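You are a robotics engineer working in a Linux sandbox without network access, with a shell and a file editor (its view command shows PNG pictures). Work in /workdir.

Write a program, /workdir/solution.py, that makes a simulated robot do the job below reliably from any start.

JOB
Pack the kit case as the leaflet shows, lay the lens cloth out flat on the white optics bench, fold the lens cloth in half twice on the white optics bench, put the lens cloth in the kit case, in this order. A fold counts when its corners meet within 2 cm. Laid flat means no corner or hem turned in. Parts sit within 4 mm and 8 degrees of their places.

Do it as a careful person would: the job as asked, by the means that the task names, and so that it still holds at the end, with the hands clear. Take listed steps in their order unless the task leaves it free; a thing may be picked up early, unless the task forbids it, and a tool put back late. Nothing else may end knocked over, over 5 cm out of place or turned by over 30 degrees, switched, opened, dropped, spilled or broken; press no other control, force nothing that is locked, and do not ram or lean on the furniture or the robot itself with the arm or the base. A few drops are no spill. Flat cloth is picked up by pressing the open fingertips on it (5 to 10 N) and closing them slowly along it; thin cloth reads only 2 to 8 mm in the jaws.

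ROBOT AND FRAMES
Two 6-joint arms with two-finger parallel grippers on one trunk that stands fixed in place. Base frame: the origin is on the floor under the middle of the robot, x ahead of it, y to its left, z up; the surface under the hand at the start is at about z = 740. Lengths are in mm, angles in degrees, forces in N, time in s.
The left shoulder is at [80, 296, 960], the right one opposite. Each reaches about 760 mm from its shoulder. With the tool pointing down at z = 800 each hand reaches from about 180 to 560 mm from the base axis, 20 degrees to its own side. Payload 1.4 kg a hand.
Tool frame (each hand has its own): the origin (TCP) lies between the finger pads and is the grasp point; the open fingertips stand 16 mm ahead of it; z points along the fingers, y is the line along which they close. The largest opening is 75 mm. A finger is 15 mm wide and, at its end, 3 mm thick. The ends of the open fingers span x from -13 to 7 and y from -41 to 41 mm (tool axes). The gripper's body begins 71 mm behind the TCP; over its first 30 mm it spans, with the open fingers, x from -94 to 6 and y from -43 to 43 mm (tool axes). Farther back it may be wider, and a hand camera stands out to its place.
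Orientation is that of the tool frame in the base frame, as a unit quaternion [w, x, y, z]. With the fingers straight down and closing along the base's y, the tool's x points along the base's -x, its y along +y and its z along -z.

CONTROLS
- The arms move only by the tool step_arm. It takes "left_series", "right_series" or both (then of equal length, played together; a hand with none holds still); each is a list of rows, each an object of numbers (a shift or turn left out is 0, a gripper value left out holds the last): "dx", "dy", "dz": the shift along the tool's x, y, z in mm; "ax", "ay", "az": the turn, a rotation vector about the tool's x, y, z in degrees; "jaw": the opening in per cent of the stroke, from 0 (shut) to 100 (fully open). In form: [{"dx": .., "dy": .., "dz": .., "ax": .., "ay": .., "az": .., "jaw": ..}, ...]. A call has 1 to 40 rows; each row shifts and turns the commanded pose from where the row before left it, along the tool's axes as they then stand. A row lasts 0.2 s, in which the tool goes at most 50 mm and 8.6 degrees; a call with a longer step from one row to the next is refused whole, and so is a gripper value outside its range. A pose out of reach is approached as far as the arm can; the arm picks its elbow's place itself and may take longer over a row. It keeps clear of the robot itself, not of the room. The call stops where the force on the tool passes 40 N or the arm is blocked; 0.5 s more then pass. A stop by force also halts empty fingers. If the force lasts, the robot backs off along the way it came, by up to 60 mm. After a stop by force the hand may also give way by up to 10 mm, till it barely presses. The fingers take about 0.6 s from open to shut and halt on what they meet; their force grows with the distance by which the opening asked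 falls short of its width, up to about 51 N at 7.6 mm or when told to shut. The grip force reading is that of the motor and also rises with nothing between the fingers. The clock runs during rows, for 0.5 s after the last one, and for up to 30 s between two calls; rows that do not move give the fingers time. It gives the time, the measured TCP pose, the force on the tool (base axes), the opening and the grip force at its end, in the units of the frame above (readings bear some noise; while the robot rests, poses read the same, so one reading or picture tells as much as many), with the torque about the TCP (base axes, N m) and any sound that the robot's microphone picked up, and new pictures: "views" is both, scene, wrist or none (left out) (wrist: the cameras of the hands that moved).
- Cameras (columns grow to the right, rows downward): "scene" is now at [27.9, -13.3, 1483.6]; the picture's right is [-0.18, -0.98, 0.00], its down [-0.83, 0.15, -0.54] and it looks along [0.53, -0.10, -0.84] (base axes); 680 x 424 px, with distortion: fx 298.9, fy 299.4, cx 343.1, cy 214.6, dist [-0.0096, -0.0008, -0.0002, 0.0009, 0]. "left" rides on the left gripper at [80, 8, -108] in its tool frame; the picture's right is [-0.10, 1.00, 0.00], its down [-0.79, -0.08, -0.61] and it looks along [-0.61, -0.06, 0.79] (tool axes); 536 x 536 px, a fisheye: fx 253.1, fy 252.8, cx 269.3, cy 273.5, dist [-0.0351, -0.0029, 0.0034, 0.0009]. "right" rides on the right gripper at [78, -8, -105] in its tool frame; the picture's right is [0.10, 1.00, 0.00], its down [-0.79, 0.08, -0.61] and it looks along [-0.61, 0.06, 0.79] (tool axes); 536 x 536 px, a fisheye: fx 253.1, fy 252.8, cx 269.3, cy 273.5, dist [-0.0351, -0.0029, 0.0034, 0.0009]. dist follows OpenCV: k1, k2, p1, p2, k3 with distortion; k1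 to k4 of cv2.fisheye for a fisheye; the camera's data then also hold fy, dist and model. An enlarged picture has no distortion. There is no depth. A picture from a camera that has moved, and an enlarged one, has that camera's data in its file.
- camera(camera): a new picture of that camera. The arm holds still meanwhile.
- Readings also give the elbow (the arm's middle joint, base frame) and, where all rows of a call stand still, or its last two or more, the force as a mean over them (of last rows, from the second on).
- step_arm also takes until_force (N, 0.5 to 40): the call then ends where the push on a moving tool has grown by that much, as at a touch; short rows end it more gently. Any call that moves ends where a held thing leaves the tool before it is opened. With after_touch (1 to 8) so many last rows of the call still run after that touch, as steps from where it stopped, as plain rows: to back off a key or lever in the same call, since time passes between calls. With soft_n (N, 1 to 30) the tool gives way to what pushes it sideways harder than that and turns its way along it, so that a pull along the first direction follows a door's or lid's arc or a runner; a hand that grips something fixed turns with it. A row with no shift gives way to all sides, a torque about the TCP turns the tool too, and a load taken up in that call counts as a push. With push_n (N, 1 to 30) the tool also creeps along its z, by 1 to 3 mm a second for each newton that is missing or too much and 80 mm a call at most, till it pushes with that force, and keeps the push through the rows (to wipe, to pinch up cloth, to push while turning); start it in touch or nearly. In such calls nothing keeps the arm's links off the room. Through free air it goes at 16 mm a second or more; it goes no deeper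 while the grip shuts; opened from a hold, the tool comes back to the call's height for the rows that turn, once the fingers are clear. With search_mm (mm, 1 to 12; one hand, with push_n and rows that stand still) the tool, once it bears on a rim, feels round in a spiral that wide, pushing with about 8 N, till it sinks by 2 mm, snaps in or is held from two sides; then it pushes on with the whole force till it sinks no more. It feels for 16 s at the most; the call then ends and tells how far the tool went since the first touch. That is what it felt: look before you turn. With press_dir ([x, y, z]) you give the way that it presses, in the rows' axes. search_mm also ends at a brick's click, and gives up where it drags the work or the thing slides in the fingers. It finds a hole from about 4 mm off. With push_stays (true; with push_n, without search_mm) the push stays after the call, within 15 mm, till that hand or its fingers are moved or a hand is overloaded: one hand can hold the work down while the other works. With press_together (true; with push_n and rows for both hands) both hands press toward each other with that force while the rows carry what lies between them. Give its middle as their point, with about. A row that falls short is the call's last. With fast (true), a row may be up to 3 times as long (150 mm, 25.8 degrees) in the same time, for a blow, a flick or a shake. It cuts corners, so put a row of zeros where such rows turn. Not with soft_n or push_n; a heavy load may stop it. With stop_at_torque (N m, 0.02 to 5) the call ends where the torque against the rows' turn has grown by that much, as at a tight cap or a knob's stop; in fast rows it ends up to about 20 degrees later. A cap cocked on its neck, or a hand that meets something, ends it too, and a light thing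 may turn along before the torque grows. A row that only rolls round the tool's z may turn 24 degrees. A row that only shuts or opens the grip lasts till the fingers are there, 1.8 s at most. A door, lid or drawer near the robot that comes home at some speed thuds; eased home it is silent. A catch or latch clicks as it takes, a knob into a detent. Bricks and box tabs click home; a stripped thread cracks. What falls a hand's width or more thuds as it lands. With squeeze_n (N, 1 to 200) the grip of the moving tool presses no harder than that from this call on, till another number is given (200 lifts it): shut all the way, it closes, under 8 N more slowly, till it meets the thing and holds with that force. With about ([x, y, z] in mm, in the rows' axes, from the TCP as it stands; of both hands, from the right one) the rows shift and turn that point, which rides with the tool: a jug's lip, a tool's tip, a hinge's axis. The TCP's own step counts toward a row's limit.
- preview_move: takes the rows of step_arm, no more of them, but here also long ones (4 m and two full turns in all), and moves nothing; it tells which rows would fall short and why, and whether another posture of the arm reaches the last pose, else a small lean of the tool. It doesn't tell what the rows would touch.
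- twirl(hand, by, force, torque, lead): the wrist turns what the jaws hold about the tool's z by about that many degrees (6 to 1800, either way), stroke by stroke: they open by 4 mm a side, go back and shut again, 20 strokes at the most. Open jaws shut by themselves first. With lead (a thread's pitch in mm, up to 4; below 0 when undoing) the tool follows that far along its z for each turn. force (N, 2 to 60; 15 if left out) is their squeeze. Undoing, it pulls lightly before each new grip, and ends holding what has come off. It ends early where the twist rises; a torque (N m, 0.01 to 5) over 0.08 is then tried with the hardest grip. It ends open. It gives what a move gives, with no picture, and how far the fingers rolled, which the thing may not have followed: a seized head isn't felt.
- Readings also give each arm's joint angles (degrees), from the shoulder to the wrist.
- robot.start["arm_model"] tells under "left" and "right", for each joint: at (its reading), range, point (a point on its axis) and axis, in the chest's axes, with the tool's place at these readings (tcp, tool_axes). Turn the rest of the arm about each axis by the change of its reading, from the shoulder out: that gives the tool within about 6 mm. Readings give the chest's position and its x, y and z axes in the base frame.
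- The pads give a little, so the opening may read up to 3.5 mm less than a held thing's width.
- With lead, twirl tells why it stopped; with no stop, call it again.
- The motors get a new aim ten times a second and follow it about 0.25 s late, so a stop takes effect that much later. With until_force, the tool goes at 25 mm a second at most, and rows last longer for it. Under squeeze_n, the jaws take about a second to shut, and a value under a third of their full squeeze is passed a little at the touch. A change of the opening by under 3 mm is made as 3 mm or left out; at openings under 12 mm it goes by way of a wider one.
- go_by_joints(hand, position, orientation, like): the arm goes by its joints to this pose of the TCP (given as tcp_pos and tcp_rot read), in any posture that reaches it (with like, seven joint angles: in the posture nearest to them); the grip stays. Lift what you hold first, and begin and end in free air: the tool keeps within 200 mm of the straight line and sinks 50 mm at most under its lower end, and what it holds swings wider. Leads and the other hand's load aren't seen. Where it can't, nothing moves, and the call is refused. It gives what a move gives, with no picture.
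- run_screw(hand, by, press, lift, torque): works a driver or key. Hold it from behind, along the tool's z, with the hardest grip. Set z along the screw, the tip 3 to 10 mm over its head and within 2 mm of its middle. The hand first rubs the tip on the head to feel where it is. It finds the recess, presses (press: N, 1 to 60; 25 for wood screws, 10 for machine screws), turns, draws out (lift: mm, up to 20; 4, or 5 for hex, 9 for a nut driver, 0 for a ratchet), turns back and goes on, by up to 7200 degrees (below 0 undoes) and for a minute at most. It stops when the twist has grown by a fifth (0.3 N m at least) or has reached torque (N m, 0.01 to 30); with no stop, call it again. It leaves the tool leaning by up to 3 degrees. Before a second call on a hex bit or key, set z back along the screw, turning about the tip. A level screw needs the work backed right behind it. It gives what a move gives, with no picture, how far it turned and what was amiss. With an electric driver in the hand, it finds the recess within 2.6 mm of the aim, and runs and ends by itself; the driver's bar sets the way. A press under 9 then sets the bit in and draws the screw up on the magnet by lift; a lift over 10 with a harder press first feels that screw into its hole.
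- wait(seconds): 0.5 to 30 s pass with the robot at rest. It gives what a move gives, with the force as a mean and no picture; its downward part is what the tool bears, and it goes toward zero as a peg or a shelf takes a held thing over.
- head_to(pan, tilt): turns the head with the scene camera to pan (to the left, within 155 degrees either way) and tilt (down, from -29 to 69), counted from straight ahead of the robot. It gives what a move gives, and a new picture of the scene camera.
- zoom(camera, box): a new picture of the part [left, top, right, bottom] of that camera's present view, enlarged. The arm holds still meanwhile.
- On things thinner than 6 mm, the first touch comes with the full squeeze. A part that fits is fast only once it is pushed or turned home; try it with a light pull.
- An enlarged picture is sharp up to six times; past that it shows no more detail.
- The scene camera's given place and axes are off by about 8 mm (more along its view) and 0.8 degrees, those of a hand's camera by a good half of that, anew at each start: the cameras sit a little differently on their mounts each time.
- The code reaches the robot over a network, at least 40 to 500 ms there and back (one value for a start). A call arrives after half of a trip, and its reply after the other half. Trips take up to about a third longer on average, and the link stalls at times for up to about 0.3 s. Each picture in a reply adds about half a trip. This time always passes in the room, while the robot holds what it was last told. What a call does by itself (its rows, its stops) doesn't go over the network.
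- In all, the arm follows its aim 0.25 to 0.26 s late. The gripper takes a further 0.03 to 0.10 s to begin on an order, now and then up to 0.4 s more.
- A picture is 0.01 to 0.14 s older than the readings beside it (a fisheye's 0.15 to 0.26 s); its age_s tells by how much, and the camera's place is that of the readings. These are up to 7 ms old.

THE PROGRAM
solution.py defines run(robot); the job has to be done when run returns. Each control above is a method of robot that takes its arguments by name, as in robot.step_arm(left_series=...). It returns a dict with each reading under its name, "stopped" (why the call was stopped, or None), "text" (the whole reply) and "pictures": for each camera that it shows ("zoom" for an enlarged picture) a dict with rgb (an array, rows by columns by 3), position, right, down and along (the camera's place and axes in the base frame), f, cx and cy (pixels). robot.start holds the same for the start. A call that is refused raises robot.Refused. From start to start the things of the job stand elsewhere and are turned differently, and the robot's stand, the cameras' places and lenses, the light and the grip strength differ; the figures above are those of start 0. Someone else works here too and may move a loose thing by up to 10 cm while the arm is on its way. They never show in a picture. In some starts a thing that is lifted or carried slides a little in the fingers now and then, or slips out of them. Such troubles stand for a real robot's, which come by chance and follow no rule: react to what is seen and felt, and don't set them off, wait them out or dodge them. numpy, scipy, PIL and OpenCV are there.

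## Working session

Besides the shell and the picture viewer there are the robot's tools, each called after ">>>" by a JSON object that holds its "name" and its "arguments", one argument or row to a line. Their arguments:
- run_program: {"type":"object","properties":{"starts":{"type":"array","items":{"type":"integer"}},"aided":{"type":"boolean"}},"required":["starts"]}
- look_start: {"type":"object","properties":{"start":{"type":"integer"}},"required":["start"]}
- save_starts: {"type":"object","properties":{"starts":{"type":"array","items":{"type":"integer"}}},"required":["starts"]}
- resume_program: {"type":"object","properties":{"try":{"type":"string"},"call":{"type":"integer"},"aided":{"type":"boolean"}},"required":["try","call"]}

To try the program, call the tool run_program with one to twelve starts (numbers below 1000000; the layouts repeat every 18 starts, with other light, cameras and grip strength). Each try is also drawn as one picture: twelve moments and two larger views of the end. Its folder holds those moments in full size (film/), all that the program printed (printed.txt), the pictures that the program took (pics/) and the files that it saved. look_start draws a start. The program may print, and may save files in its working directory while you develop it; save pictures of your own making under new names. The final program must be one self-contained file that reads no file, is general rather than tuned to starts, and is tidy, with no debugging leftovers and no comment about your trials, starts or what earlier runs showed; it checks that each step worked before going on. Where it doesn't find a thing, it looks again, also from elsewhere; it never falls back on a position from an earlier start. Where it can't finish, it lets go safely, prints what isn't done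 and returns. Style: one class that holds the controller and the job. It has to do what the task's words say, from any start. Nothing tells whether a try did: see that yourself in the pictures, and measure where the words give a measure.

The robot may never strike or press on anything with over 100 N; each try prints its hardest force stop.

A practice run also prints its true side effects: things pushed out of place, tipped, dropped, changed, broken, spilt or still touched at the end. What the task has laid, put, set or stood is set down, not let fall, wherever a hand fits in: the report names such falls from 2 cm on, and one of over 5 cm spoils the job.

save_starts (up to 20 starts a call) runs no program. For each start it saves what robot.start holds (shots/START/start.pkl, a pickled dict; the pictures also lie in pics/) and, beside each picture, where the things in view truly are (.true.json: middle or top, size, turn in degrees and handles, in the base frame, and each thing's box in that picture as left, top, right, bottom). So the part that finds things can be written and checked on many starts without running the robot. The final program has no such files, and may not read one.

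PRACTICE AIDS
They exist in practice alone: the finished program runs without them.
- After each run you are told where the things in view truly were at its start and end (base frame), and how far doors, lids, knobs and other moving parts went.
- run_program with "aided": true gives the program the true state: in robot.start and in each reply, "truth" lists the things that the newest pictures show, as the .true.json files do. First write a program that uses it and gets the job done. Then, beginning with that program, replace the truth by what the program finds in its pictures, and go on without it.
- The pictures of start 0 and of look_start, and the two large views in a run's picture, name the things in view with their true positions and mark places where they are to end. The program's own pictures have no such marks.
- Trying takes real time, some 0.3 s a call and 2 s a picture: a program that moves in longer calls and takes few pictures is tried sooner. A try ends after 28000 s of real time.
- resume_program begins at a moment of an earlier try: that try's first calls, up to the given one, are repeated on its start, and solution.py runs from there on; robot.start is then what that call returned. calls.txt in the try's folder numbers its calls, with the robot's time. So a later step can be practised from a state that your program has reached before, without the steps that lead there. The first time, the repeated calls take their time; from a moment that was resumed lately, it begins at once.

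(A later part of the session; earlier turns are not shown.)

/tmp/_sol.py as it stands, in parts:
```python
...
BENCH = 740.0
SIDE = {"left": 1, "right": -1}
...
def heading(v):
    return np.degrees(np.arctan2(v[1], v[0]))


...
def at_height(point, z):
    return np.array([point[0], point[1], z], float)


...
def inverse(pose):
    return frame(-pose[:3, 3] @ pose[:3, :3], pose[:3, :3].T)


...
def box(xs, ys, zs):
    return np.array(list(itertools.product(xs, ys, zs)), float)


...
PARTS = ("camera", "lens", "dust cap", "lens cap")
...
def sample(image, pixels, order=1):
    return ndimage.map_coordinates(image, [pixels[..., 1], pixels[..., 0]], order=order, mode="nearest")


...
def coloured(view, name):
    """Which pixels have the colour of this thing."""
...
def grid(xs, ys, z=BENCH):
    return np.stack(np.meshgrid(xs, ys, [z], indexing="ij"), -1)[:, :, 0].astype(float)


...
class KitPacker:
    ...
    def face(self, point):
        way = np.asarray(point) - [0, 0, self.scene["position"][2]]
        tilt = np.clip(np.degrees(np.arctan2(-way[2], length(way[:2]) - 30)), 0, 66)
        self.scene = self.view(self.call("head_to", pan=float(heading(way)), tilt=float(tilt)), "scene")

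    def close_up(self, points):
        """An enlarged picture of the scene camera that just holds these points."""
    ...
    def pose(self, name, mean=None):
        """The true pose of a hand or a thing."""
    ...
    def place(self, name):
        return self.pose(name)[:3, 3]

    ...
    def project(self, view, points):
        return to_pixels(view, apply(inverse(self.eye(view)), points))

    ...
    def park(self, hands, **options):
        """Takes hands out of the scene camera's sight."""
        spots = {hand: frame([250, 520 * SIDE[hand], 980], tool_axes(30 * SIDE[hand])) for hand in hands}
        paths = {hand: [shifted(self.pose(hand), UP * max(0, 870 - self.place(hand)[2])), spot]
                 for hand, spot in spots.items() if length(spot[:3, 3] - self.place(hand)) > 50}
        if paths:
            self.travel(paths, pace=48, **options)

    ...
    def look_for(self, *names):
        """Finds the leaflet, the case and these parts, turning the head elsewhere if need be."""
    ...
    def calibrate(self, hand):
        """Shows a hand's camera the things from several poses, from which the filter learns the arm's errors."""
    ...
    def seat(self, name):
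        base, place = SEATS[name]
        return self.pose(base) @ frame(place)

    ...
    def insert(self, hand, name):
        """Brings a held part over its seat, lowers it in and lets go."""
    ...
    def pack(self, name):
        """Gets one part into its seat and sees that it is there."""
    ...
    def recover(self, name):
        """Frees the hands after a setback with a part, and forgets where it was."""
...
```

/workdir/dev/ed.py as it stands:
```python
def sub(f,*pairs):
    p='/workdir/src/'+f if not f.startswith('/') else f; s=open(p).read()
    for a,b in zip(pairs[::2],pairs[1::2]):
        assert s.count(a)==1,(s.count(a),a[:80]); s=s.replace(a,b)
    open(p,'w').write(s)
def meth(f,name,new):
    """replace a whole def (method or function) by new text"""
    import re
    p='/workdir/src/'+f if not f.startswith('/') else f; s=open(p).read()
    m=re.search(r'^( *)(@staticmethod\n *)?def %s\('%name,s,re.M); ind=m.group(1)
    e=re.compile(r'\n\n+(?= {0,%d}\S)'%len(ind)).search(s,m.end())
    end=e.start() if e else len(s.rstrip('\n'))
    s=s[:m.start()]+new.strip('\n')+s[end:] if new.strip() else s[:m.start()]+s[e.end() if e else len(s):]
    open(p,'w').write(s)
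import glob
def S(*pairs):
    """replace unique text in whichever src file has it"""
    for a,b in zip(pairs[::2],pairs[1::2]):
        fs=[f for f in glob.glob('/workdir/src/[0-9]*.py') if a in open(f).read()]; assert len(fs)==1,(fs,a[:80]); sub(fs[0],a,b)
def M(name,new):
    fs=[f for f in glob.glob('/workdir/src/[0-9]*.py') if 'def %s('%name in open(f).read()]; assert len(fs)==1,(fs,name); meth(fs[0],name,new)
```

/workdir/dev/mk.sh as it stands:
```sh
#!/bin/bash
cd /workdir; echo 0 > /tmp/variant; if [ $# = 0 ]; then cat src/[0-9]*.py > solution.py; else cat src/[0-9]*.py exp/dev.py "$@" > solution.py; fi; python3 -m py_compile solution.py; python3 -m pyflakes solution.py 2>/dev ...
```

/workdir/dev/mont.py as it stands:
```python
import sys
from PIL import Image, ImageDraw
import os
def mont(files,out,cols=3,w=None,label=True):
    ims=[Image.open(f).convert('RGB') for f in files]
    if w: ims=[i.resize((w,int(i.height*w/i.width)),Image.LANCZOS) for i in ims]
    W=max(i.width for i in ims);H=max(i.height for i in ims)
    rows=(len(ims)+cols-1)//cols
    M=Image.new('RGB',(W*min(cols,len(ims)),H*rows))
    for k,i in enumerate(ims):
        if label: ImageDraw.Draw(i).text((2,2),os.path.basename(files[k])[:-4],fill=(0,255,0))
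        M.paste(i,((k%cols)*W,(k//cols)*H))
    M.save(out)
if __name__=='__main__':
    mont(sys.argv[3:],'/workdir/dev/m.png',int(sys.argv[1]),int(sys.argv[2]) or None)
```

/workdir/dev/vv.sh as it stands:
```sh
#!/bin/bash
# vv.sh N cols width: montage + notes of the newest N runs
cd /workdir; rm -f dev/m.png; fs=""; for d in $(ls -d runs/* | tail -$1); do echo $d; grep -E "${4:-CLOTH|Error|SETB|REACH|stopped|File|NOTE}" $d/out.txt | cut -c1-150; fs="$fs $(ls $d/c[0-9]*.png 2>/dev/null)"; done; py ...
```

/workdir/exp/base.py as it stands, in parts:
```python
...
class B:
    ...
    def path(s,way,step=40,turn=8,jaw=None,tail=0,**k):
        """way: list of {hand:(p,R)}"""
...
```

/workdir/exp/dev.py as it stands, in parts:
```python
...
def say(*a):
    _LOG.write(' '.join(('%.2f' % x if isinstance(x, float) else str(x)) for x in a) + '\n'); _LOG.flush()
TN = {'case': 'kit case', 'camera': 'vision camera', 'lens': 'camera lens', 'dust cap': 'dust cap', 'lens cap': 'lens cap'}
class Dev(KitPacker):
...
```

View /workdir/dev/m.png

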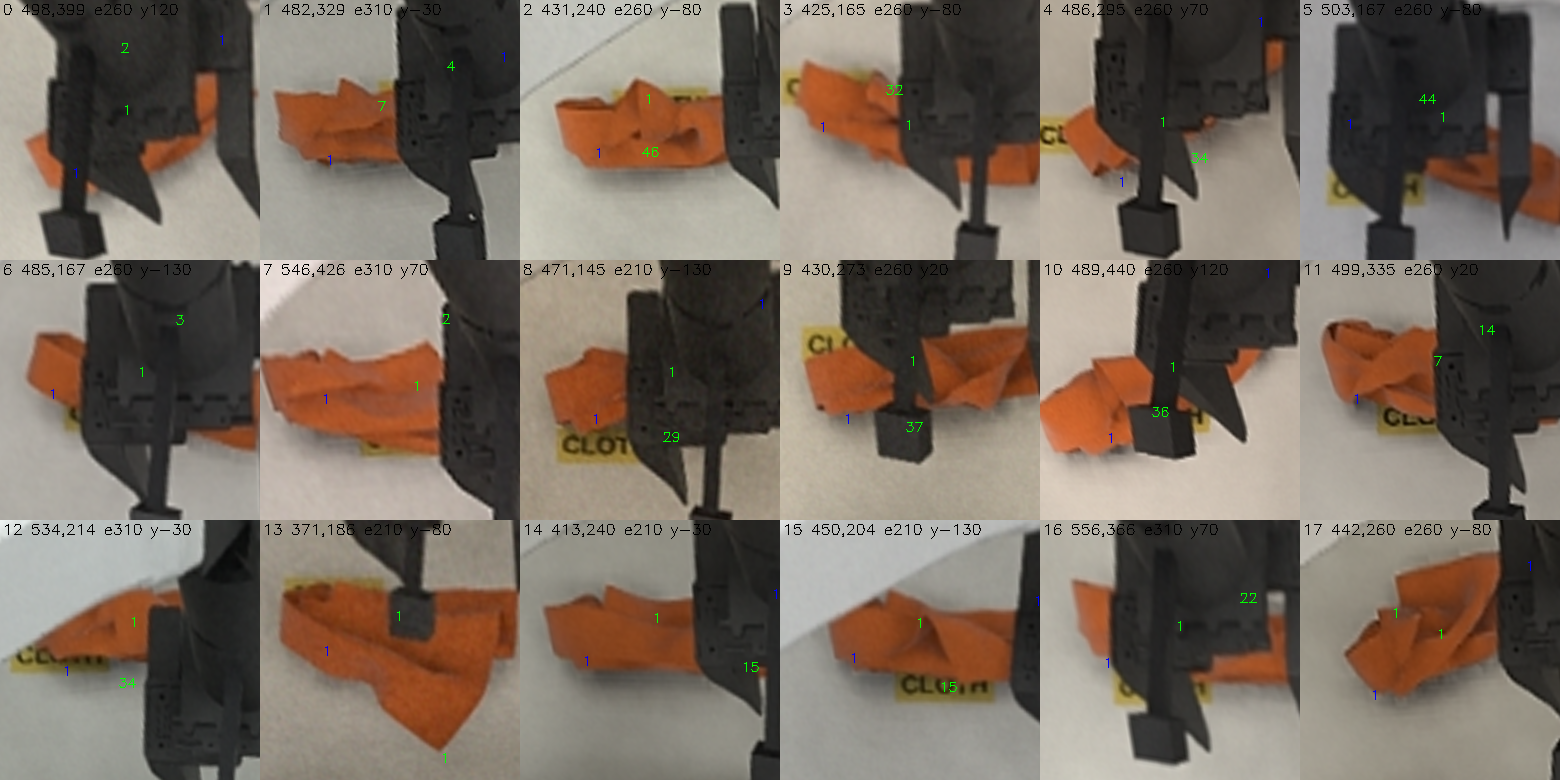

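```bash
cd /workdir && cat exp/e17.py exp/e18.py | cut -c1-250; python3 - <<'E'
import sys; sys.path.insert(0,'dev')
from ed import *
M('find_front_edge','''
    def find_front_edge(self):
        """Walks from the case toward the robot till the bench's white ends."""
        case = self.place("case")
        view = self.close_up(box((150, case[0]), (case[1] + 150, case[1] + 600), (BENCH,)))
        xs = np.arange(case[0], 150, -1.0)
        pixels = self.project(view, grid(xs, case[1] + np.arange(150, 600, 5)))
        pixels = pixels[:, ~sample(coloured(view, "cloth"), pixels, 0).any(0)]
        profile = np.percentile(sample(view["rgb"].min(2), pixels), 70, axis=1)
        return xs[np.argmax(np.r_[profile[:-1] < 0.8 * np.median(profile[:80]), True])]
''')
M('survey','''
    def survey(self):
        """Finds all things and learns the errors of both arms."""
        self.look_for(*PARTS)
        for hand in SIDE:
            self.park(set(SIDE) - {hand})
            self.calibrate(hand)
        self.look_for()
        self.front_edge = self.find_front_edge()
''')
E
cat > exp/e5.py <<'E'
def main(k):
    k.survey()
    for n in PARTS:
        for attempt in range(3):
            say('==',n)
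            try: k.pack(n); break
            except Setback as e: say('SETBACK',e,k.T[TN[n]]['centre'],k.T[TN[n]]['tilt']); k.recover(n)
        else: break
    k.park(SIDE); k.face([450,100,740]); k.top('heap',at_height(k.T['lens cloth']['centre'],740),150)
    say('NOTE end',len(k.log)-1,sorted(k.clicked),'edge',k.front_edge,'leaflet',k.leaflet[:2,3],heading(k.leaflet[:3,0]),'off',k.place('case')-k.T['kit case']['centre'])
_m=Dev.misfit
def misfit(s,n):
    v=_m(s,n); say('  misfit',n,float(v),(inverse(s.seat(n))@s.pose(n))[:3,3]); return v
Dev.misfit=misfit
E
dev/mk.sh exp/e5.py
```

```text
L,R='left','right'; Y=70; X=285; EDGE=269
def quad(k):
    cs=k.corners(k.close_up([X+150,Y+30,740]+box((-210,200),(-240,240),(0,))))
    return [max(cs,key=lambda c:c.tip@d).tip for d in ([1,1,0],[1,-1,0],[-1,1,0],[-1,-1,0])]
def grasp(k,spec,span=48):
    for i in range(3):
        k.pinch({h:(t,o,y,d+4*i,th,span) for h,(t,o,y,d,th) in spec.items()}); say('NOTE op',[k.opening(h) for h in spec])
        for h in spec: k.w(h,'op %.1f'%k.opening(h),90)
        spec={h:s for h,s in spec.items() if k.opening(h)<.6}
        if not spec: return
    raise Setback('grasp')
def both(k,*way,y=Y,**kw): return k.lead({h:[([x,y+SIDE[h]*w/2,z],SIDE[h]*yaw) for x,z,w,yaw in way] for h in SIDE},**kw)
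def near(k):
    q=quad(k); a=heading(q[2]-q[3])-90; grasp(k,{h:(t,a+135*SIDE[h],a-135*SIDE[h],25,2) for h,t in zip(SIDE,q[2:])})
def lay(k):
    near(k); both(k,(380,900,262,-110),(380,1045,268,-90),(EDGE-30,1045,270,-90),(EDGE-30,990,270,-90),rest=2); k.cl('hang',[300,Y,850],200)
    both(k,(EDGE+60,950,272,-85),(X+240,790,274,-60),pace=20)
    k.travel({h:[k.upright(h,np.array([X+285,Y+137*SIDE[h],747]),-45*SIDE[h])] for h in SIDE},pace=15)
    k.let_go({h:45*SIDE[h] for h in SIDE}); k.park(SIDE); k.cl('laid',[X+150,Y,740],190)
def fold1(k):
    near(k); both(k,(255,760,274,-125),pace=12); q=quad(k); k.cl('drawn',[X+120,Y,740],190)
    b=heading(q[0]-q[1])-90; out={h:toward(b+45*SIDE[h]) for h in SIDE}; far=dict(zip(SIDE,q)); st={h:k.tip(h) for h in SIDE}
    way=lambda *w:{h:[(at_height(st[h]+s*(far[h]-12*out[h]-st[h]),740+z),b-yaw*SIDE[h]) for s,z,yaw in w] for h in SIDE}
    r=k.lead(way((.12,70,120),(.35,135,105),(.55,150,85),(.8,110,65),(1,50,50)),pace=20,rest=1,views='wrist')
    for h in SIDE:
        v=k.view(r,h); k.wf(v,'pre'); c=min(k.corners(v),key=lambda c:length(c.tip-far[h])+5*c.flaw); say('NOTE moved',h,c.tip-far[h],c.flaw)
        if length(c.tip-far[h])<45: far[h]=c.tip
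    r=k.lead(way((1.02,25,45),(1,9,45)),pace=10,views='wrist'); k.wf(k.view(r,L),'down')
    k.let_go({h:heading(out[h]) for h in SIDE}); k.park(SIDE); k.cl('fold1',[460,Y,740],150)
def fold2(k):
    q=quad(k); m=(q[0]+q[2])/2; g=(q[1]+q[3])/2; along=unit(m-g); a=heading(along)-90
    grasp(k,{L:(m,a+90,a,32,4)}); k.lead({L:[(k.tip(L)+90*along+12*UP,a)]},pace=15); st=k.tip(L); q=quad(k); g=(q[1]+q[3])/2
    way=lambda *w:{L:[(at_height(st+s*(g+14*along-st),740+z),a) for s,z in w]}
    r=k.lead(way((.12,70),(.35,135),(.55,150),(.8,110),(1,55)),pace=20,views='wrist'); k.wf(k.view(r,L),'pre'); k.cl('pre',[460,Y+60,740],150)
    r=k.lead(way((1.02,30),(1,16)),pace=15,views='wrist'); k.wf(k.view(r,L),'down')
    k.let_go({L:a-90}); k.park(SIDE); k.cl('fold2',[460,Y+20,740],100)
def main(k):
    k.resume('023_start4',260); k.let_go({h:45*SIDE[h] for h in SIDE}); k.park(SIDE); k.cl('laid',[X+150,Y,740],190); fold1(k); fold2(k)
def rows(a, poses):
    poses=[a]+poses; ch=[inverse(p)@q for p,q in zip(poses,poses[1:])]
    return [dict(zip(("dx","dy","dz","ax","ay","az"),np.r_[c[:3,3],turn_vector(c[:3,:3])].round(3).tolist())) for c in ch]
def main(k):
    k.park(SIDE); import re
    def test(tag,P):
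        r=k.robot.preview_move(**{h+'_series':rows(k.aim[h],p) for h,p in P.items()}); t=r['text']
        m=re.search(r'row (\d+): ([^;]*)',t)
        if not m: say('NOTE',tag,'ok'); return
        i=int(m.group(1))-1; say('NOTE',tag,i,m.group(2)[-16:],*[(p[i][:3,3].round().tolist(),np.degrees(joints(h,p[i]))[:3].round().tolist()) for h,p in P.items()])
    for h in ('right','left'):
        for r,z in ((230,760),(330,760),(450,760),(330,1000)):
            s=SIDE[h]; test((h[0],r,z),{h:[frame(at_height(SHOULDER*[1,s,1]+(r-44.5)*toward(-s*a),z),tool_axes(-s*a)) for a in range(10,90,2)]})
    for x in (240,290,450):
        for yaw in (0,-45,-90,-130):
            test((x,yaw),{h:[frame([x,SIDE[h]*w/2,760],tool_axes(SIDE[h]*y)) for w,y in [(600,yaw/2)]+[(w,yaw) for w in range(400,60,-10)]] for h in SIDE})
    for x in (240,290):
        test((x,'shift'),{h:[frame([x,y+SIDE[h]*w/2,760],tool_axes(SIDE[h]*yw)) for w,yw,y in [(600,-60,0)]+[(285,-125,y) for y in range(0,140,5)]] for h in SIDE})
```

>>> {"name": "run_program", "arguments": {
  "starts": [0,2,3,5,6,7,8,11,13,15,16,17],
  "aided": true
}}

```text
start 0: the program ran to its end; ended at 238 s after 112 calls; force stops 0; side effects: none; picture: runs/047_start0/film.png
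truly, at the start (base frame, mm): vision camera middle [560.0, 79.0, 765.0], turned -160.0 degrees; camera lens middle [351.0, 141.0, 765.0], turned 131.0 degrees; dust cap middle [464.0, 131.0, 748.0], turned 33.0 degrees; lens cap middle [443.0, -41.0, 748.0], turned -111.0 degrees; lens cloth middle [498.0, 399.0, 759.0], its own corners [[455.0, 454.0, 741.0], [518.0, 403.0, 741.0], [588.0, 308.0, 741.0], [580.0, 405.0, 742.0]], 20% lying open; white optics bench top [555.0, 120.0, 740.0], turned -90.0 degrees; kit case top [410.0, -205.0, 744.0], turned -90.0 degrees; kit case middle [448.0, -205.0, 757.0], turned -90.0 degrees; leaflet middle [717.0, 151.0, 873.0], turned -95.0 degrees
truly, at the end (base frame, mm): vision camera middle [556.0, -152.0, 769.0], turned -180.0 degrees; camera lens middle [556.0, -259.0, 769.0], turned 78.0 degrees; dust cap middle [556.0, -152.0, 798.0], turned 3.0 degrees; lens cap middle [556.0, -259.0, 796.0], turned -169.0 degrees; lens cloth middle [498.0, 399.0, 759.0], its own corners [[455.0, 454.0, 741.0], [518.0, 403.0, 741.0], [588.0, 308.0, 741.0], [580.0, 405.0, 742.0]], 20% lying open; white optics bench top [555.0, 120.0, 740.0], turned -90.0 degrees; kit case top [410.0, -205.0, 744.0], turned -90.0 degrees

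start 2: the program ran to its end; ended at 245 s after 105 calls; force stops 0; side effects: none; picture: runs/047_start2/film.png
truly, at the start (base frame, mm): vision camera middle [576.0, -184.0, 765.0], turned -124.0 degrees; camera lens middle [466.0, -75.0, 765.0], turned 121.0 degrees; dust cap middle [387.0, -229.0, 748.0], turned 40.0 degrees; lens cap middle [566.0, -73.0, 748.0], turned -89.0 degrees; lens cloth middle [431.0, 240.0, 763.0], its own corners [[408.0, 292.0, 741.0], [462.0, 242.0, 741.0], [488.0, 109.0, 741.0], [409.0, 245.0, 786.0]], 20% lying open; white optics bench top [555.0, -80.0, 740.0], turned -90.0 degrees; kit case top [410.0, -405.0, 744.0], turned -90.0 degrees; kit case middle [448.0, -405.0, 757.0], turned -90.0 degrees
truly, at the end (base frame, mm): vision camera middle [556.0, -352.0, 769.0], turned 180.0 degrees; camera lens middle [557.0, -459.0, 769.0], turned 77.0 degrees; dust cap middle [556.0, -352.0, 798.0], turned 26.0 degrees; lens cap middle [557.0, -459.0, 796.0], turned -134.0 degrees; lens cloth middle [431.0, 240.0, 763.0], its own corners [[408.0, 292.0, 741.0], [462.0, 242.0, 741.0], [488.0, 109.0, 741.0], [409.0, 245.0, 786.0]], 20% lying open; white optics bench top [555.0, -80.0, 740.0], turned -90.0 degrees; kit case top [410.0, -405.0, 744.0], turned -90.0 degrees; kit case middle [448.0, -405.0, 757.0], turned -90.0 degrees; small carriage middle [395.0, 860.0, 767.0], turned -98.0 degrees

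start 3: the program ran to its end; ended at 159 s after 86 calls; force stops 0; side effects: none; picture: runs/047_start3/film.png
truly, at the start (base frame, mm): vision camera middle [490.0, -162.0, 765.0], turned -165.0 degrees; camera lens middle [558.0, -208.0, 765.0], turned -121.0 degrees; dust cap middle [407.0, -228.0, 748.0], turned -48.0 degrees; lens cap middle [318.0, -38.0, 748.0], turned -152.0 degrees; lens cloth middle [425.0, 165.0, 761.0], its own corners [[428.0, 253.0, 741.0], [430.0, 167.0, 741.0], [432.0, 23.0, 741.0], [465.0, 186.0, 772.0]], 20% lying open; white optics bench top [555.0, -80.0, 740.0], turned -90.0 degrees; kit case top [410.0, -405.0, 744.0], turned -90.0 degrees; kit case middle [448.0, -405.0, 757.0], turned -90.0 degrees; leaflet middle [721.0, -88.0, 873.0], turned -94.0 degrees
truly, at the end (base frame, mm): vision camera middle [461.0, -167.0, 754.0], turned -51.0 degrees; camera lens middle [559.0, -205.0, 765.0], turned -123.0 degrees; dust cap middle [407.0, -228.0, 748.0], turned -48.0 degrees; lens cap middle [318.0, -38.0, 748.0], turned -152.0 degrees; lens cloth middle [425.0, 165.0, 761.0], its own corners [[428.0, 253.0, 741.0], [430.0, 167.0, 741.0], [432.0, 23.0, 741.0], [465.0, 186.0, 772.0]], 20% lying open; white optics bench top [555.0, -80.0, 740.0], turned -90.0 degrees; kit case top [410.0, -405.0, 744.0], turned -90.0 degrees; kit case middle [448.0, -405.0, 757.0], turned -90.0 degrees; small carriage middle [395.0, 860.0, 767.0], turned -98.0 degrees

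start 5: the program ran to its end; ended at 184 s after 98 calls; force stops 0; side effects: none; picture: runs/047_start5/film.png
truly, at the start (base frame, mm): vision camera middle [475.0, -211.0, 765.0], turned -106.0 degrees; camera lens middle [523.0, -100.0, 765.0], turned -37.0 degrees; dust cap middle [416.0, -83.0, 748.0], turned -168.0 degrees; lens cap middle [610.0, -145.0, 748.0], turned 8.0 degrees; lens cloth middle [503.0, 167.0, 760.0], its own corners [[509.0, 248.0, 741.0], [516.0, 155.0, 741.0], [483.0, 16.0, 741.0], [534.0, 175.0, 784.0]], 20% lying open; white optics bench top [555.0, -80.0, 740.0], turned -90.0 degrees; kit case top [410.0, -405.0, 744.0], turned -90.0 degrees; kit case middle [448.0, -405.0, 757.0], turned -90.0 degrees; leaflet middle [750.0, -41.0, 873.0], turned -91.0 degrees
truly, at the end (base frame, mm): vision camera middle [556.0, -352.0, 769.0], turned -90.0 degrees; camera lens middle [556.0, -459.0, 769.0], turned -82.0 degrees; dust cap middle [556.0, -352.0, 798.0], turned 163.0 degrees; lens cap middle [556.0, -459.0, 796.0], turned -22.0 degrees; lens cloth middle [503.0, 167.0, 760.0], its own corners [[509.0, 248.0, 741.0], [516.0, 155.0, 741.0], [483.0, 16.0, 741.0], [534.0, 175.0, 784.0]], 20% lying open; white optics bench top [555.0, -80.0, 740.0], turned -90.0 degrees; kit case top [410.0, -405.0, 744.0], turned -90.0 degrees; kit case middle [448.0, -405.0, 757.0], turned -90.0 degrees; small carriage middle [395.0, 860.0, 767.0], turned -98.0 degrees; bearing cap middle [490.0, 825.0, 748.0], turned -98.0 degrees

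start 6: the program ran to its end; ended at 258 s after 118 calls; force stops 0; side effects: none; picture: runs/047_start6/film.png
truly, at the start (base frame, mm): vision camera middle [491.0, -123.0, 765.0], turned -29.0 degrees; camera lens middle [322.0, -232.0, 765.0], turned 62.0 degrees; dust cap middle [586.0, -213.0, 748.0], turned 26.0 degrees; lens cap middle [570.0, -135.0, 748.0], turned 40.0 degrees; lens cloth middle [485.0, 167.0, 759.0], its own corners [[481.0, 245.0, 741.0], [503.0, 156.0, 741.0], [509.0, 32.0, 751.0], [555.0, 118.0, 743.0]], 21% lying open; white optics bench top [555.0, -130.0, 740.0], turned -90.0 degrees; kit case top [410.0, -455.0, 744.0], turned -90.0 degrees; kit case middle [448.0, -455.0, 757.0], turned -90.0 degrees
truly, at the end (base frame, mm): vision camera middle [555.0, -401.0, 769.0], turned -90.0 degrees; camera lens middle [556.0, -508.0, 769.0], turned 30.0 degrees; dust cap middle [555.0, -401.0, 798.0], turned -4.0 degrees; lens cap middle [557.0, -509.0, 797.0], turned -4.0 degrees; lens cloth middle [485.0, 167.0, 759.0], its own corners [[481.0, 245.0, 741.0], [503.0, 156.0, 741.0], [509.0, 32.0, 751.0], [555.0, 118.0, 743.0]], 21% lying open; white optics bench top [555.0, -130.0, 740.0], turned -90.0 degrees; kit case top [410.0, -455.0, 744.0], turned -90.0 degrees; kit case middle [448.0, -455.0, 757.0], turned -90.0 degrees; small carriage middle [395.0, 810.0, 767.0], turned -98.0 degrees; bearing cap middle [490.0, 775.0, 748.0], turned -98.0 degrees; thumb nut middle [570.0, 715.0, 749.0], turned -90.0 degrees

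start 7: the program ran to its end; ended at 135 s after 83 calls; force stops 0; side effects: none; picture: runs/047_start7/film.png
truly, at the start (base frame, mm): vision camera middle [530.0, -49.0, 765.0], turned -51.0 degrees; camera lens middle [507.0, 56.0, 765.0], turned 70.0 degrees; dust cap middle [471.0, -36.0, 748.0], turned 99.0 degrees; lens cap middle [395.0, -24.0, 748.0], turned -153.0 degrees; lens cloth middle [546.0, 426.0, 757.0], its own corners [[537.0, 491.0, 741.0], [550.0, 400.0, 741.0], [563.0, 292.0, 741.0], [617.0, 371.0, 742.0]], 21% lying open; white optics bench top [605.0, 70.0, 740.0], turned -90.0 degrees; kit case top [460.0, -255.0, 744.0], turned -90.0 degrees; kit case middle [498.0, -255.0, 757.0], turned -90.0 degrees
truly, at the end (base frame, mm): vision camera middle [605.0, -203.0, 769.0], turned -90.0 degrees; camera lens middle [376.0, -326.0, 761.0], turned 14.0 degrees; dust cap middle [471.0, -36.0, 748.0], turned 99.0 degrees; lens cap middle [395.0, -24.0, 748.0], turned -153.0 degrees; lens cloth middle [546.0, 426.0, 757.0], its own corners [[537.0, 491.0, 741.0], [550.0, 400.0, 741.0], [563.0, 292.0, 741.0], [617.0, 371.0, 742.0]], 21% lying open; white optics bench top [605.0, 70.0, 740.0], turned -90.0 degrees; kit case top [460.0, -255.0, 744.0], turned -90.0 degrees

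start 8: the program ran to its end; ended at 161 s after 83 calls; force stops 0; side effects: none; picture: runs/047_start8/film.png
truly, at the start (base frame, mm): vision camera middle [352.0, -217.0, 765.0], turned 73.0 degrees; camera lens middle [446.0, -209.0, 765.0], turned 82.0 degrees; dust cap middle [320.0, -154.0, 748.0], turned -36.0 degrees; lens cap middle [480.0, -141.0, 748.0], turned 65.0 degrees; lens cloth middle [471.0, 145.0, 758.0], its own corners [[442.0, 200.0, 741.0], [489.0, 124.0, 741.0], [557.0, 34.0, 741.0], [424.0, 129.0, 769.0]], 21% lying open; white optics bench top [505.0, -130.0, 740.0], turned -90.0 degrees; kit case top [360.0, -455.0, 744.0], turned -90.0 degrees; kit case middle [398.0, -455.0, 757.0], turned -90.0 degrees; leaflet middle [699.0, -165.0, 873.0], turned -89.0 degrees
truly, at the end (base frame, mm): vision camera middle [506.0, -402.0, 769.0], turned 89.0 degrees; camera lens middle [506.0, -509.0, 769.0], turned 37.0 degrees; dust cap middle [264.0, -204.0, 748.0], turned -38.0 degrees; lens cap middle [480.0, -141.0, 748.0], turned 65.0 degrees; lens cloth middle [471.0, 145.0, 758.0], its own corners [[442.0, 200.0, 741.0], [489.0, 124.0, 741.0], [557.0, 34.0, 741.0], [424.0, 129.0, 769.0]], 21% lying open; white optics bench top [505.0, -130.0, 740.0], turned -90.0 degrees; kit case top [360.0, -455.0, 744.0], turned -90.0 degrees; kit case middle [398.0, -455.0, 757.0], turned -90.0 degrees; small carriage middle [345.0, 810.0, 767.0], turned -98.0 degrees; thumb nut middle [520.0, 715.0, 749.0], turned -90.0 degrees; thumb nut middle [520.0, 775.0, 749.0], turned -90.0 degrees

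start 11: the program ran to its end; ended at 145 s after 85 calls; force stops 0; side effects: none; picture: runs/047_start11/film.png
truly, at the start (base frame, mm): vision camera middle [513.0, 26.0, 765.0], turned 54.0 degrees; camera lens middle [488.0, -62.0, 765.0], turned -116.0 degrees; dust cap middle [383.0, -39.0, 748.0], turned 89.0 degrees; lens cap middle [325.0, -139.0, 748.0], turned -154.0 degrees; lens cloth middle [499.0, 335.0, 760.0], its own corners [[490.0, 409.0, 741.0], [528.0, 328.0, 747.0], [544.0, 200.0, 741.0], [559.0, 284.0, 754.0]], 22% lying open; kit case top [410.0, -305.0, 744.0], turned -90.0 degrees; kit case middle [448.0, -305.0, 757.0], turned -90.0 degrees
truly, at the end (base frame, mm): vision camera middle [523.0, -21.0, 754.0], turned -9.0 degrees; camera lens middle [485.0, -75.0, 765.0], turned -127.0 degrees; dust cap middle [383.0, -39.0, 748.0], turned 89.0 degrees; lens cap middle [325.0, -139.0, 748.0], turned -154.0 degrees; lens cloth middle [499.0, 335.0, 760.0], its own corners [[490.0, 409.0, 741.0], [528.0, 328.0, 747.0], [544.0, 200.0, 741.0], [559.0, 284.0, 754.0]], 22% lying open; white optics bench top [555.0, 20.0, 740.0], turned -90.0 degrees; kit case top [410.0, -305.0, 744.0], turned -90.0 degrees; kit case middle [448.0, -305.0, 757.0], turned -90.0 degrees

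start 13: the program ran to its end; ended at 318 s after 164 calls; force stops 0; side effects: none; picture: runs/047_start13/film.png
truly, at the start (base frame, mm): vision camera middle [451.0, -237.0, 765.0], turned -73.0 degrees; camera lens middle [380.0, -245.0, 765.0], turned -162.0 degrees; dust cap middle [465.0, -158.0, 748.0], turned 168.0 degrees; lens cap middle [382.0, -180.0, 748.0], turned 158.0 degrees; lens cloth middle [371.0, 186.0, 755.0], its own corners [[370.0, 250.0, 741.0], [405.0, 178.0, 741.0], [428.0, 51.0, 741.0], [263.0, 132.0, 741.0]], 29% lying open; white optics bench top [505.0, -80.0, 740.0], turned -90.0 degrees; kit case top [360.0, -405.0, 744.0], turned -90.0 degrees; kit case middle [398.0, -405.0, 757.0], turned -90.0 degrees; leaflet middle [673.0, -49.0, 873.0], turned -85.0 degrees
truly, at the end (base frame, mm): vision camera middle [505.0, -351.0, 769.0], turned -90.0 degrees; camera lens middle [506.0, -459.0, 769.0], turned 168.0 degrees; dust cap middle [505.0, -351.0, 798.0], turned 154.0 degrees; lens cap middle [506.0, -459.0, 796.0], turned 129.0 degrees; lens cloth middle [371.0, 186.0, 755.0], its own corners [[370.0, 250.0, 741.0], [405.0, 178.0, 741.0], [428.0, 51.0, 741.0], [263.0, 132.0, 741.0]], 29% lying open; white optics bench top [505.0, -80.0, 740.0], turned -90.0 degrees; kit case top [360.0, -405.0, 744.0], turned -90.0 degrees; kit case middle [398.0, -405.0, 757.0], turned -90.0 degrees; small carriage middle [345.0, 860.0, 767.0], turned -98.0 degrees; bearing cap middle [440.0, 825.0, 748.0], turned -98.0 degrees; thumb nut middle [520.0, 765.0, 749.0], turned -90.0 degrees

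start 15: the program ran to its end; ended at 291 s after 168 calls; force stops 0; side effects: none; picture: runs/047_start15/film.png
truly, at the start (base frame, mm): vision camera middle [571.0, -282.0, 765.0], turned 108.0 degrees; camera lens middle [369.0, -237.0, 765.0], turned -18.0 degrees; dust cap middle [468.0, -131.0, 748.0], turned -14.0 degrees; lens cap middle [464.0, -246.0, 748.0], turned 96.0 degrees; lens cloth middle [450.0, 204.0, 761.0], its own corners [[442.0, 261.0, 741.0], [477.0, 195.0, 741.0], [499.0, 77.0, 741.0], [413.0, 171.0, 755.0]], 19% lying open; white optics bench top [505.0, -130.0, 740.0], turned -90.0 degrees; kit case top [360.0, -455.0, 744.0], turned -90.0 degrees; kit case middle [398.0, -455.0, 757.0], turned -90.0 degrees
truly, at the end (base frame, mm): vision camera middle [508.0, -402.0, 769.0], turned 90.0 degrees; camera lens middle [507.0, -509.0, 769.0], turned -64.0 degrees; dust cap middle [508.0, -402.0, 799.0], turned -45.0 degrees; lens cap middle [507.0, -510.0, 797.0], turned 66.0 degrees; lens cloth middle [450.0, 204.0, 761.0], its own corners [[442.0, 261.0, 741.0], [477.0, 195.0, 741.0], [499.0, 77.0, 741.0], [413.0, 171.0, 755.0]], 19% lying open; white optics bench top [505.0, -130.0, 740.0], turned -90.0 degrees; kit case top [360.0, -455.0, 744.0], turned -90.0 degrees; kit case middle [398.0, -455.0, 757.0], turned -90.0 degrees; small carriage middle [345.0, 810.0, 767.0], turned -98.0 degrees; bearing cap middle [440.0, 775.0, 748.0], turned -98.0 degrees; thumb nut middle [520.0, 715.0, 749.0], turned -90.0 degrees; thumb nut middle [520.0, 775.0, 749.0], turned -90.0 degrees

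start 16: the program ran to its end; ended at 266 s after 129 calls; force stops 0; side effects: none; picture: runs/047_start16/film.png
truly, at the start (base frame, mm): vision camera middle [501.0, -34.0, 765.0], turned 82.0 degrees; camera lens middle [541.0, 19.0, 765.0], turned -179.0 degrees; dust cap middle [417.0, -28.0, 748.0], turned -109.0 degrees; lens cap middle [355.0, -81.0, 748.0], turned 161.0 degrees; lens cloth middle [556.0, 366.0, 761.0], its own corners [[543.0, 429.0, 741.0], [580.0, 357.0, 741.0], [588.0, 234.0, 741.0], [608.0, 293.0, 762.0]], 20% lying open; white optics bench top [605.0, 70.0, 740.0], turned -90.0 degrees; kit case top [460.0, -255.0, 744.0], turned -90.0 degrees; kit case middle [498.0, -255.0, 757.0], turned -90.0 degrees; leaflet middle [706.0, 94.0, 873.0], turned -87.0 degrees
truly, at the end (base frame, mm): vision camera middle [606.0, -201.0, 769.0], turned -1.0 degrees; camera lens middle [606.0, -308.0, 769.0], turned 150.0 degrees; dust cap middle [606.0, -201.0, 799.0], turned -122.0 degrees; lens cap middle [606.0, -308.0, 796.0], turned 127.0 degrees; lens cloth middle [556.0, 366.0, 761.0], its own corners [[543.0, 429.0, 741.0], [580.0, 357.0, 741.0], [588.0, 234.0, 741.0], [608.0, 293.0, 762.0]], 20% lying open; white optics bench top [605.0, 70.0, 740.0], turned -90.0 degrees; kit case top [460.0, -255.0, 744.0], turned -90.0 degrees

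start 17: the program ran to its end; ended at 275 s after 125 calls; force stops 0; side effects: none; picture: runs/047_start17/film.png
truly, at the start (base frame, mm): vision camera middle [545.0, -197.0, 765.0], turned 39.0 degrees; camera lens middle [503.0, -135.0, 765.0], turned 13.0 degrees; dust cap middle [436.0, -202.0, 748.0], turned 13.0 degrees; lens cap middle [320.0, -110.0, 748.0], turned 53.0 degrees; lens cloth middle [442.0, 260.0, 759.0], its own corners [[397.0, 316.0, 741.0], [458.0, 250.0, 741.0], [526.0, 161.0, 741.0], [479.0, 295.0, 741.0]], 22% lying open; white optics bench top [555.0, -80.0, 740.0], turned -90.0 degrees; kit case top [410.0, -405.0, 744.0], turned -90.0 degrees; kit case middle [448.0, -405.0, 757.0], turned -90.0 degrees
truly, at the end (base frame, mm): vision camera middle [556.0, -352.0, 769.0], turned 0.0 degrees; camera lens middle [556.0, -459.0, 769.0], turned -19.0 degrees; dust cap middle [556.0, -352.0, 798.0], turned -4.0 degrees; lens cap middle [556.0, -459.0, 796.0], turned 7.0 degrees; lens cloth middle [442.0, 260.0, 759.0], its own corners [[397.0, 316.0, 741.0], [458.0, 250.0, 741.0], [526.0, 161.0, 741.0], [479.0, 295.0, 741.0]], 22% lying open; white optics bench top [555.0, -80.0, 740.0], turned -90.0 degrees; kit case top [410.0, -405.0, 744.0], turned -90.0 degrees; kit case middle [448.0, -405.0, 757.0], turned -90.0 degrees; small carriage middle [395.0, 860.0, 767.0], turned -98.0 degrees
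```

```bash
cd /workdir; dev/vv.sh 12 4 400 'Error|SETB|File|NOTE'
```

```text
runs/047_start0
SETBACK the lens is not where it was [282.0, 207.0, 765.0] 0
NOTE end 112 ['dust cap', 'lens cap'] edge 246.11 leaflet [627. 157.] -5.00 off [ -3.6  -2.  -17. ]
runs/047_start11
SETBACK the move was stopped: stopped in row 6 (right hand): the held thing left the tool; the commanded pose is now the measured one [523.0, -21.0, 7
SETBACK not found: camera [523.0, -21.0, 754.0] 90
SETBACK not found: camera [523.0, -21.0, 754.0] 90
NOTE end 85 [] edge 269.05 leaflet [678. -23.] 1.00 off [ 12.9  -4.5 -17. ]
runs/047_start13
NOTE end 164 ['lens cap'] edge 225.19 leaflet [592. -51.] 5.00 off [  5.3   5.5 -17. ]
runs/047_start15
SETBACK the lens cap or the case is not as expected [507.0, -511.0, 823.0] 0
NOTE end 168 ['lens cap'] edge 213.98 leaflet [ 614. -172.] -1.00 off [ -7.6 -21.9 -17. ]
runs/047_start16
SETBACK the camera is not where it was [477.0, 20.0, 765.0] 0
SETBACK the move was stopped: stopped in row 7 (right hand): the held thing left the tool; the commanded pose is now the measured one [466.0, -25.0, 7
NOTE end 129 ['dust cap', 'lens cap'] edge 303.18 leaflet [624.  86.] 3.00 off [  9.6  -6.1 -17. ]
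runs/047_start17
SETBACK the lens or the case is not as expected [552.0, -461.0, 813.0] 0
NOTE end 125 ['dust cap', 'lens cap'] edge 270.07 leaflet [665. -51.] -9.00 off [ 14.9 -22.  -17. ]
runs/047_start2
NOTE end 105 ['dust cap', 'lens cap'] edge 258.02 leaflet [ 681. -179.] 3.00 off [ 11.7   6.  -17. ]
runs/047_start3
SETBACK the move was stopped: stopped in row 10 (right hand): the held thing left the tool; the commanded pose is now the measured one [461.0, -167.0,
SETBACK not found: camera [461.0, -167.0, 754.0] 90
SETBACK not found: camera [461.0, -167.0, 754.0] 90
NOTE end 86 [] edge 254.01 leaflet [636. -80.] -3.00 off [  1.3   2.9 -17. ]
runs/047_start5
NOTE end 98 ['dust cap', 'lens cap'] edge 233.91 leaflet [646. -47.] -1.00 off [-16.8  -6.  -17. ]
runs/047_start6
SETBACK the lens is not where it was [320.0, -297.0, 765.0] 0
NOTE end 118 ['dust cap', 'lens cap'] edge 244.70 leaflet [ 662. -116.] 3.00 off [ -5.1   2.5 -17. ]
runs/047_start7
SETBACK the lens is not where it was [520.0, -4.0, 765.0] 0
SETBACK the move was stopped: stopped in row 11 (right hand): the held thing left the tool; the commanded pose is now the measured one [376.0, -326.0,
SETBACK not found: lens [376.0, -326.0, 761.0] 90
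NOTE end 83 [] edge 286.73 leaflet [704. 135.] -1.00 off [  4.3  14.6 -17. ]
runs/047_start8
SETBACK the dust cap is not where it was [281.0, -189.0, 748.0] 0
SETBACK the move was stopped: out of reach [264.0, -204.0, 748.0] 0
SETBACK the hand did not get down to the dust cap [264.0, -204.0, 748.0] 0
NOTE end 83 [] edge 229.09 leaflet [ 617. -170.] 1.00 off [  4.4  -2.2 -17. ]
```

View /workdir/dev/m.png

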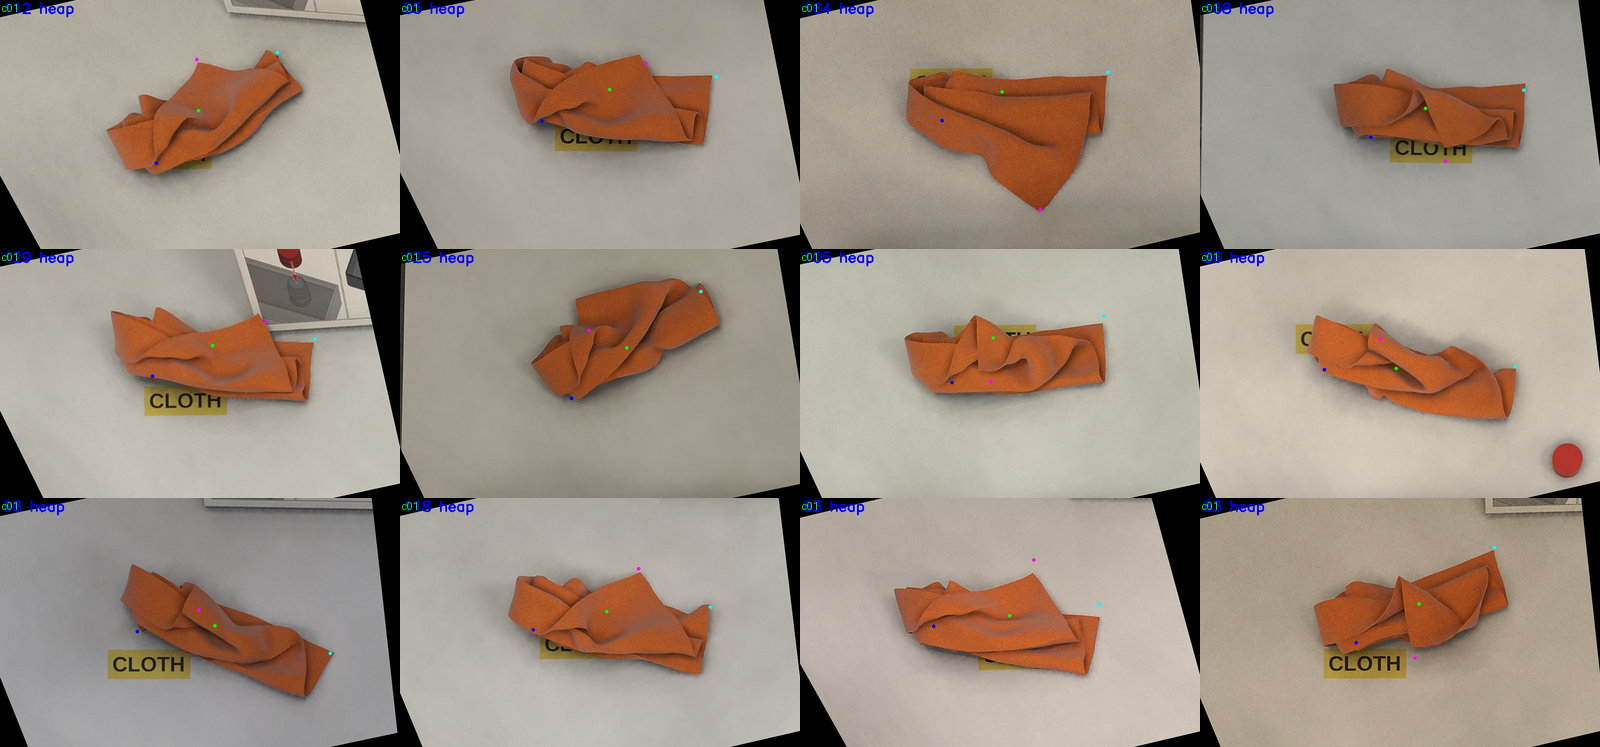

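```bash
cd /workdir
for s in 3 11 7 16; do echo "-- $s"; grep -B7 -m1 "left the tool" runs/047_start$s/out.txt | grep -v obs | cut -c1-130;  grep -m1 "SETBACK the move" runs/047_start$s/out.txt | cut -c130-; done; echo; grep -A40 "== dust cap" runs/047_start8/out.txt | grep -v -E "zoom|obs s|head" | tail -22 | cut -c1-130; grep -h "left the tool" runs/0[01]*/out.txt | cut -c1-150
```

```text
-- 3
25 t67/83 r [ 489.2 -158.1  816.4] yaw 15 tilt 23 F [0 0 0] op 51.0    
26 t69/85 r [ 488.3 -158.5  781.5] yaw 15 tilt 22 F [1 0 0] op 51.0    
27 t72/87 r [ 486.9 -159.2  779.6] yaw 15 tilt 22 F [ 0 -1  0] op 28.7 squee=30   
28 t74/89 r [ 482.2 -161.5  785.5] yaw 15 tilt 20 F [-1  0 -1] op 28.7    
29 t78/93 r [ 533.6 -294.5  841.9] yaw 4 tilt 22 F [ 2 -1  0] op 2.9   stopped in row 10 (right hand): the held thing left the too
d one [461.0, -167.0, 754.0] 90
-- 11
24 t61/80 r [529.4  15.6 817.9] yaw 53 tilt 32 F [-1  0  0] op 51.0    
25 t64/82 r [527.8  15.6 781.8] yaw 53 tilt 32 F [ 0 -1  0] op 51.0    
26 t66/84 r [529.1  16.1 781.9] yaw 53 tilt 33 F [0 1 2] op 28.5 squee=30   
27 t68/86 r [525.8  13.5 786.4] yaw 53 tilt 31 F [ 0  0 -1] op 28.5    
28 t72/90 r [533.2 -36.8 853.3] yaw 43 tilt 31 F [ 0 -1  0] op 0.0   stopped in row 6 (right hand): the held thing left the tool; 
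 one [523.0, -21.0, 754.0] 90
-- 7
50 t104/137 r [516.  -25.6 818.1] yaw 30 tilt 32 F [0 0 0] op 56.5    
51 t106/139 r [513.8 -27.2 782.9] yaw 30 tilt 32 F [0 0 0] op 56.5    
52 t108/141 r [512.7 -27.2 781.2] yaw 30 tilt 32 F [-1  1  1] op 33.0 squee=30   
53 t110/143 r [507.4 -31.4 784.5] yaw 30 tilt 30 F [ 1  0 -1] op 33.0    
54 t114/147 r [ 558.4 -185.6  858.3] yaw 13 tilt 31 F [-2  0 -1] op 0.0   stopped in row 11 (right hand): the held thing left the 
d one [376.0, -326.0, 761.0] 90
-- 16
31 t73/95 r [466.2  44.8 818.1] yaw 83 tilt 32 F [1 0 1] op 51.0    
32 t75/98 r [468.   46.3 781.3] yaw 83 tilt 32 F [-1  0  0] op 51.0    
33 t78/100 r [467.2  47.1 778.8] yaw 83 tilt 32 F [0 0 2] op 28.6 squee=30   
34 t79/102 r [463.   44.2 783.8] yaw 83 tilt 31 F [-1  0 -1] op 28.6    
35 t82/105 r [510.2 -33.6 838.6] yaw 57 tilt 31 F [0 0 0] op 0.0   stopped in row 7 (right hand): the held thing left the tool; 
 one [466.0, -25.0, 765.0] 0

67 t133/165 r [ 264.9 -205.8  822.1] yaw 30 tilt 12 F [0 0 0] op 56.3    
    obs r cas66 cam79 R100 Y98 rig100 [-0.6 -0.4  0.1  0.  -0.   0.1]
68 t135/167 r [ 263.8 -206.4  794.5] yaw 30 tilt 12 F [1 0 0] op 56.3    
    obs r cas50 cam81 R100 Y94 rig100 [ 0.1  0.1  0.4  0.  -0.1  0.1]
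69 t137/169 r [ 264.5 -207.1  767.9] yaw 30 tilt 12 F [ 3  1 11] op 56.3  REACH  
SETBACK the move was stopped: out of reach [264.0, -204.0, 748.0] 0
70 t138/170 r [ 264.3 -208.1  766.7] yaw 30 tilt 12 F [2 1 6] op 52.3    
71 t140/171 r [ 263.3 -209.1  861.8] yaw 30 tilt 11 F [-1 -1 -1] op 52.3    
== dust cap
72 t142/172 r [ 248.3 -516.5  978.3] yaw -30 tilt 9 F [-1  2 -1] op 52.3    
76 t149/181 r [ 267.  -207.9  822.8] yaw 29 tilt 12 F [ 0 -1  0] op 56.3    
    obs r cas71 cam82 R100 Y98 rig100 [-0.2 -0.   0.7  0.  -0.1  0.1]
77 t151/183 r [ 267.8 -207.6  794.6] yaw 30 tilt 12 F [0 1 0] op 56.3    
    obs r cas52 cam81 R92 Y94 rig97 [ 0.  -0.2 -0.4  0.  -0.   0.1]
78 t153/185 r [ 264.9 -208.1  766.2] yaw 30 tilt 12 F [3 0 7] op 56.3    
    obs r cas37 cam57 Y82 rig100 [ 0.1 -0.3  0.1 -0.  -0.1 -0. ]
SETBACK the hand did not get down to the dust cap [264.0, -204.0, 748.0] 0
79 t155/187 r [ 264.8 -208.5  766. ] yaw 30 tilt 12 F [2 0 7] op 52.3    
80 t157/188 r [ 265.2 -210.1  871.4] yaw 30 tilt 12 F [0 0 0] op 52.3    
81 t159/189 r [ 247.6 -517.8  982.9] yaw -30 tilt 9 F [-1  1 -1] op 52.3    
CLOTH 83 heap [[446, 198, 741], [493, 122, 741], [561, 32, 741], [428, 127, 769]] 0.21 794.00 sides [ 89. 113. 166.  78.] 
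NOTE end 83 [] edge 229.09 leaflet [ 617. -170.] 1.00 off [  4.4  -2.2 -17. ]
71 t145/155 r [ 573.7 -248.7  829.5] yaw 1 tilt 32 F [3 0 0] op 0.0   stopped in row 15 (right hand): the held thing left the tool 
SETBACK the move was stopped: stopped in row 15 (right hand): the held thing left the tool; the commanded pose is now the measured one {'name': 'visio
```

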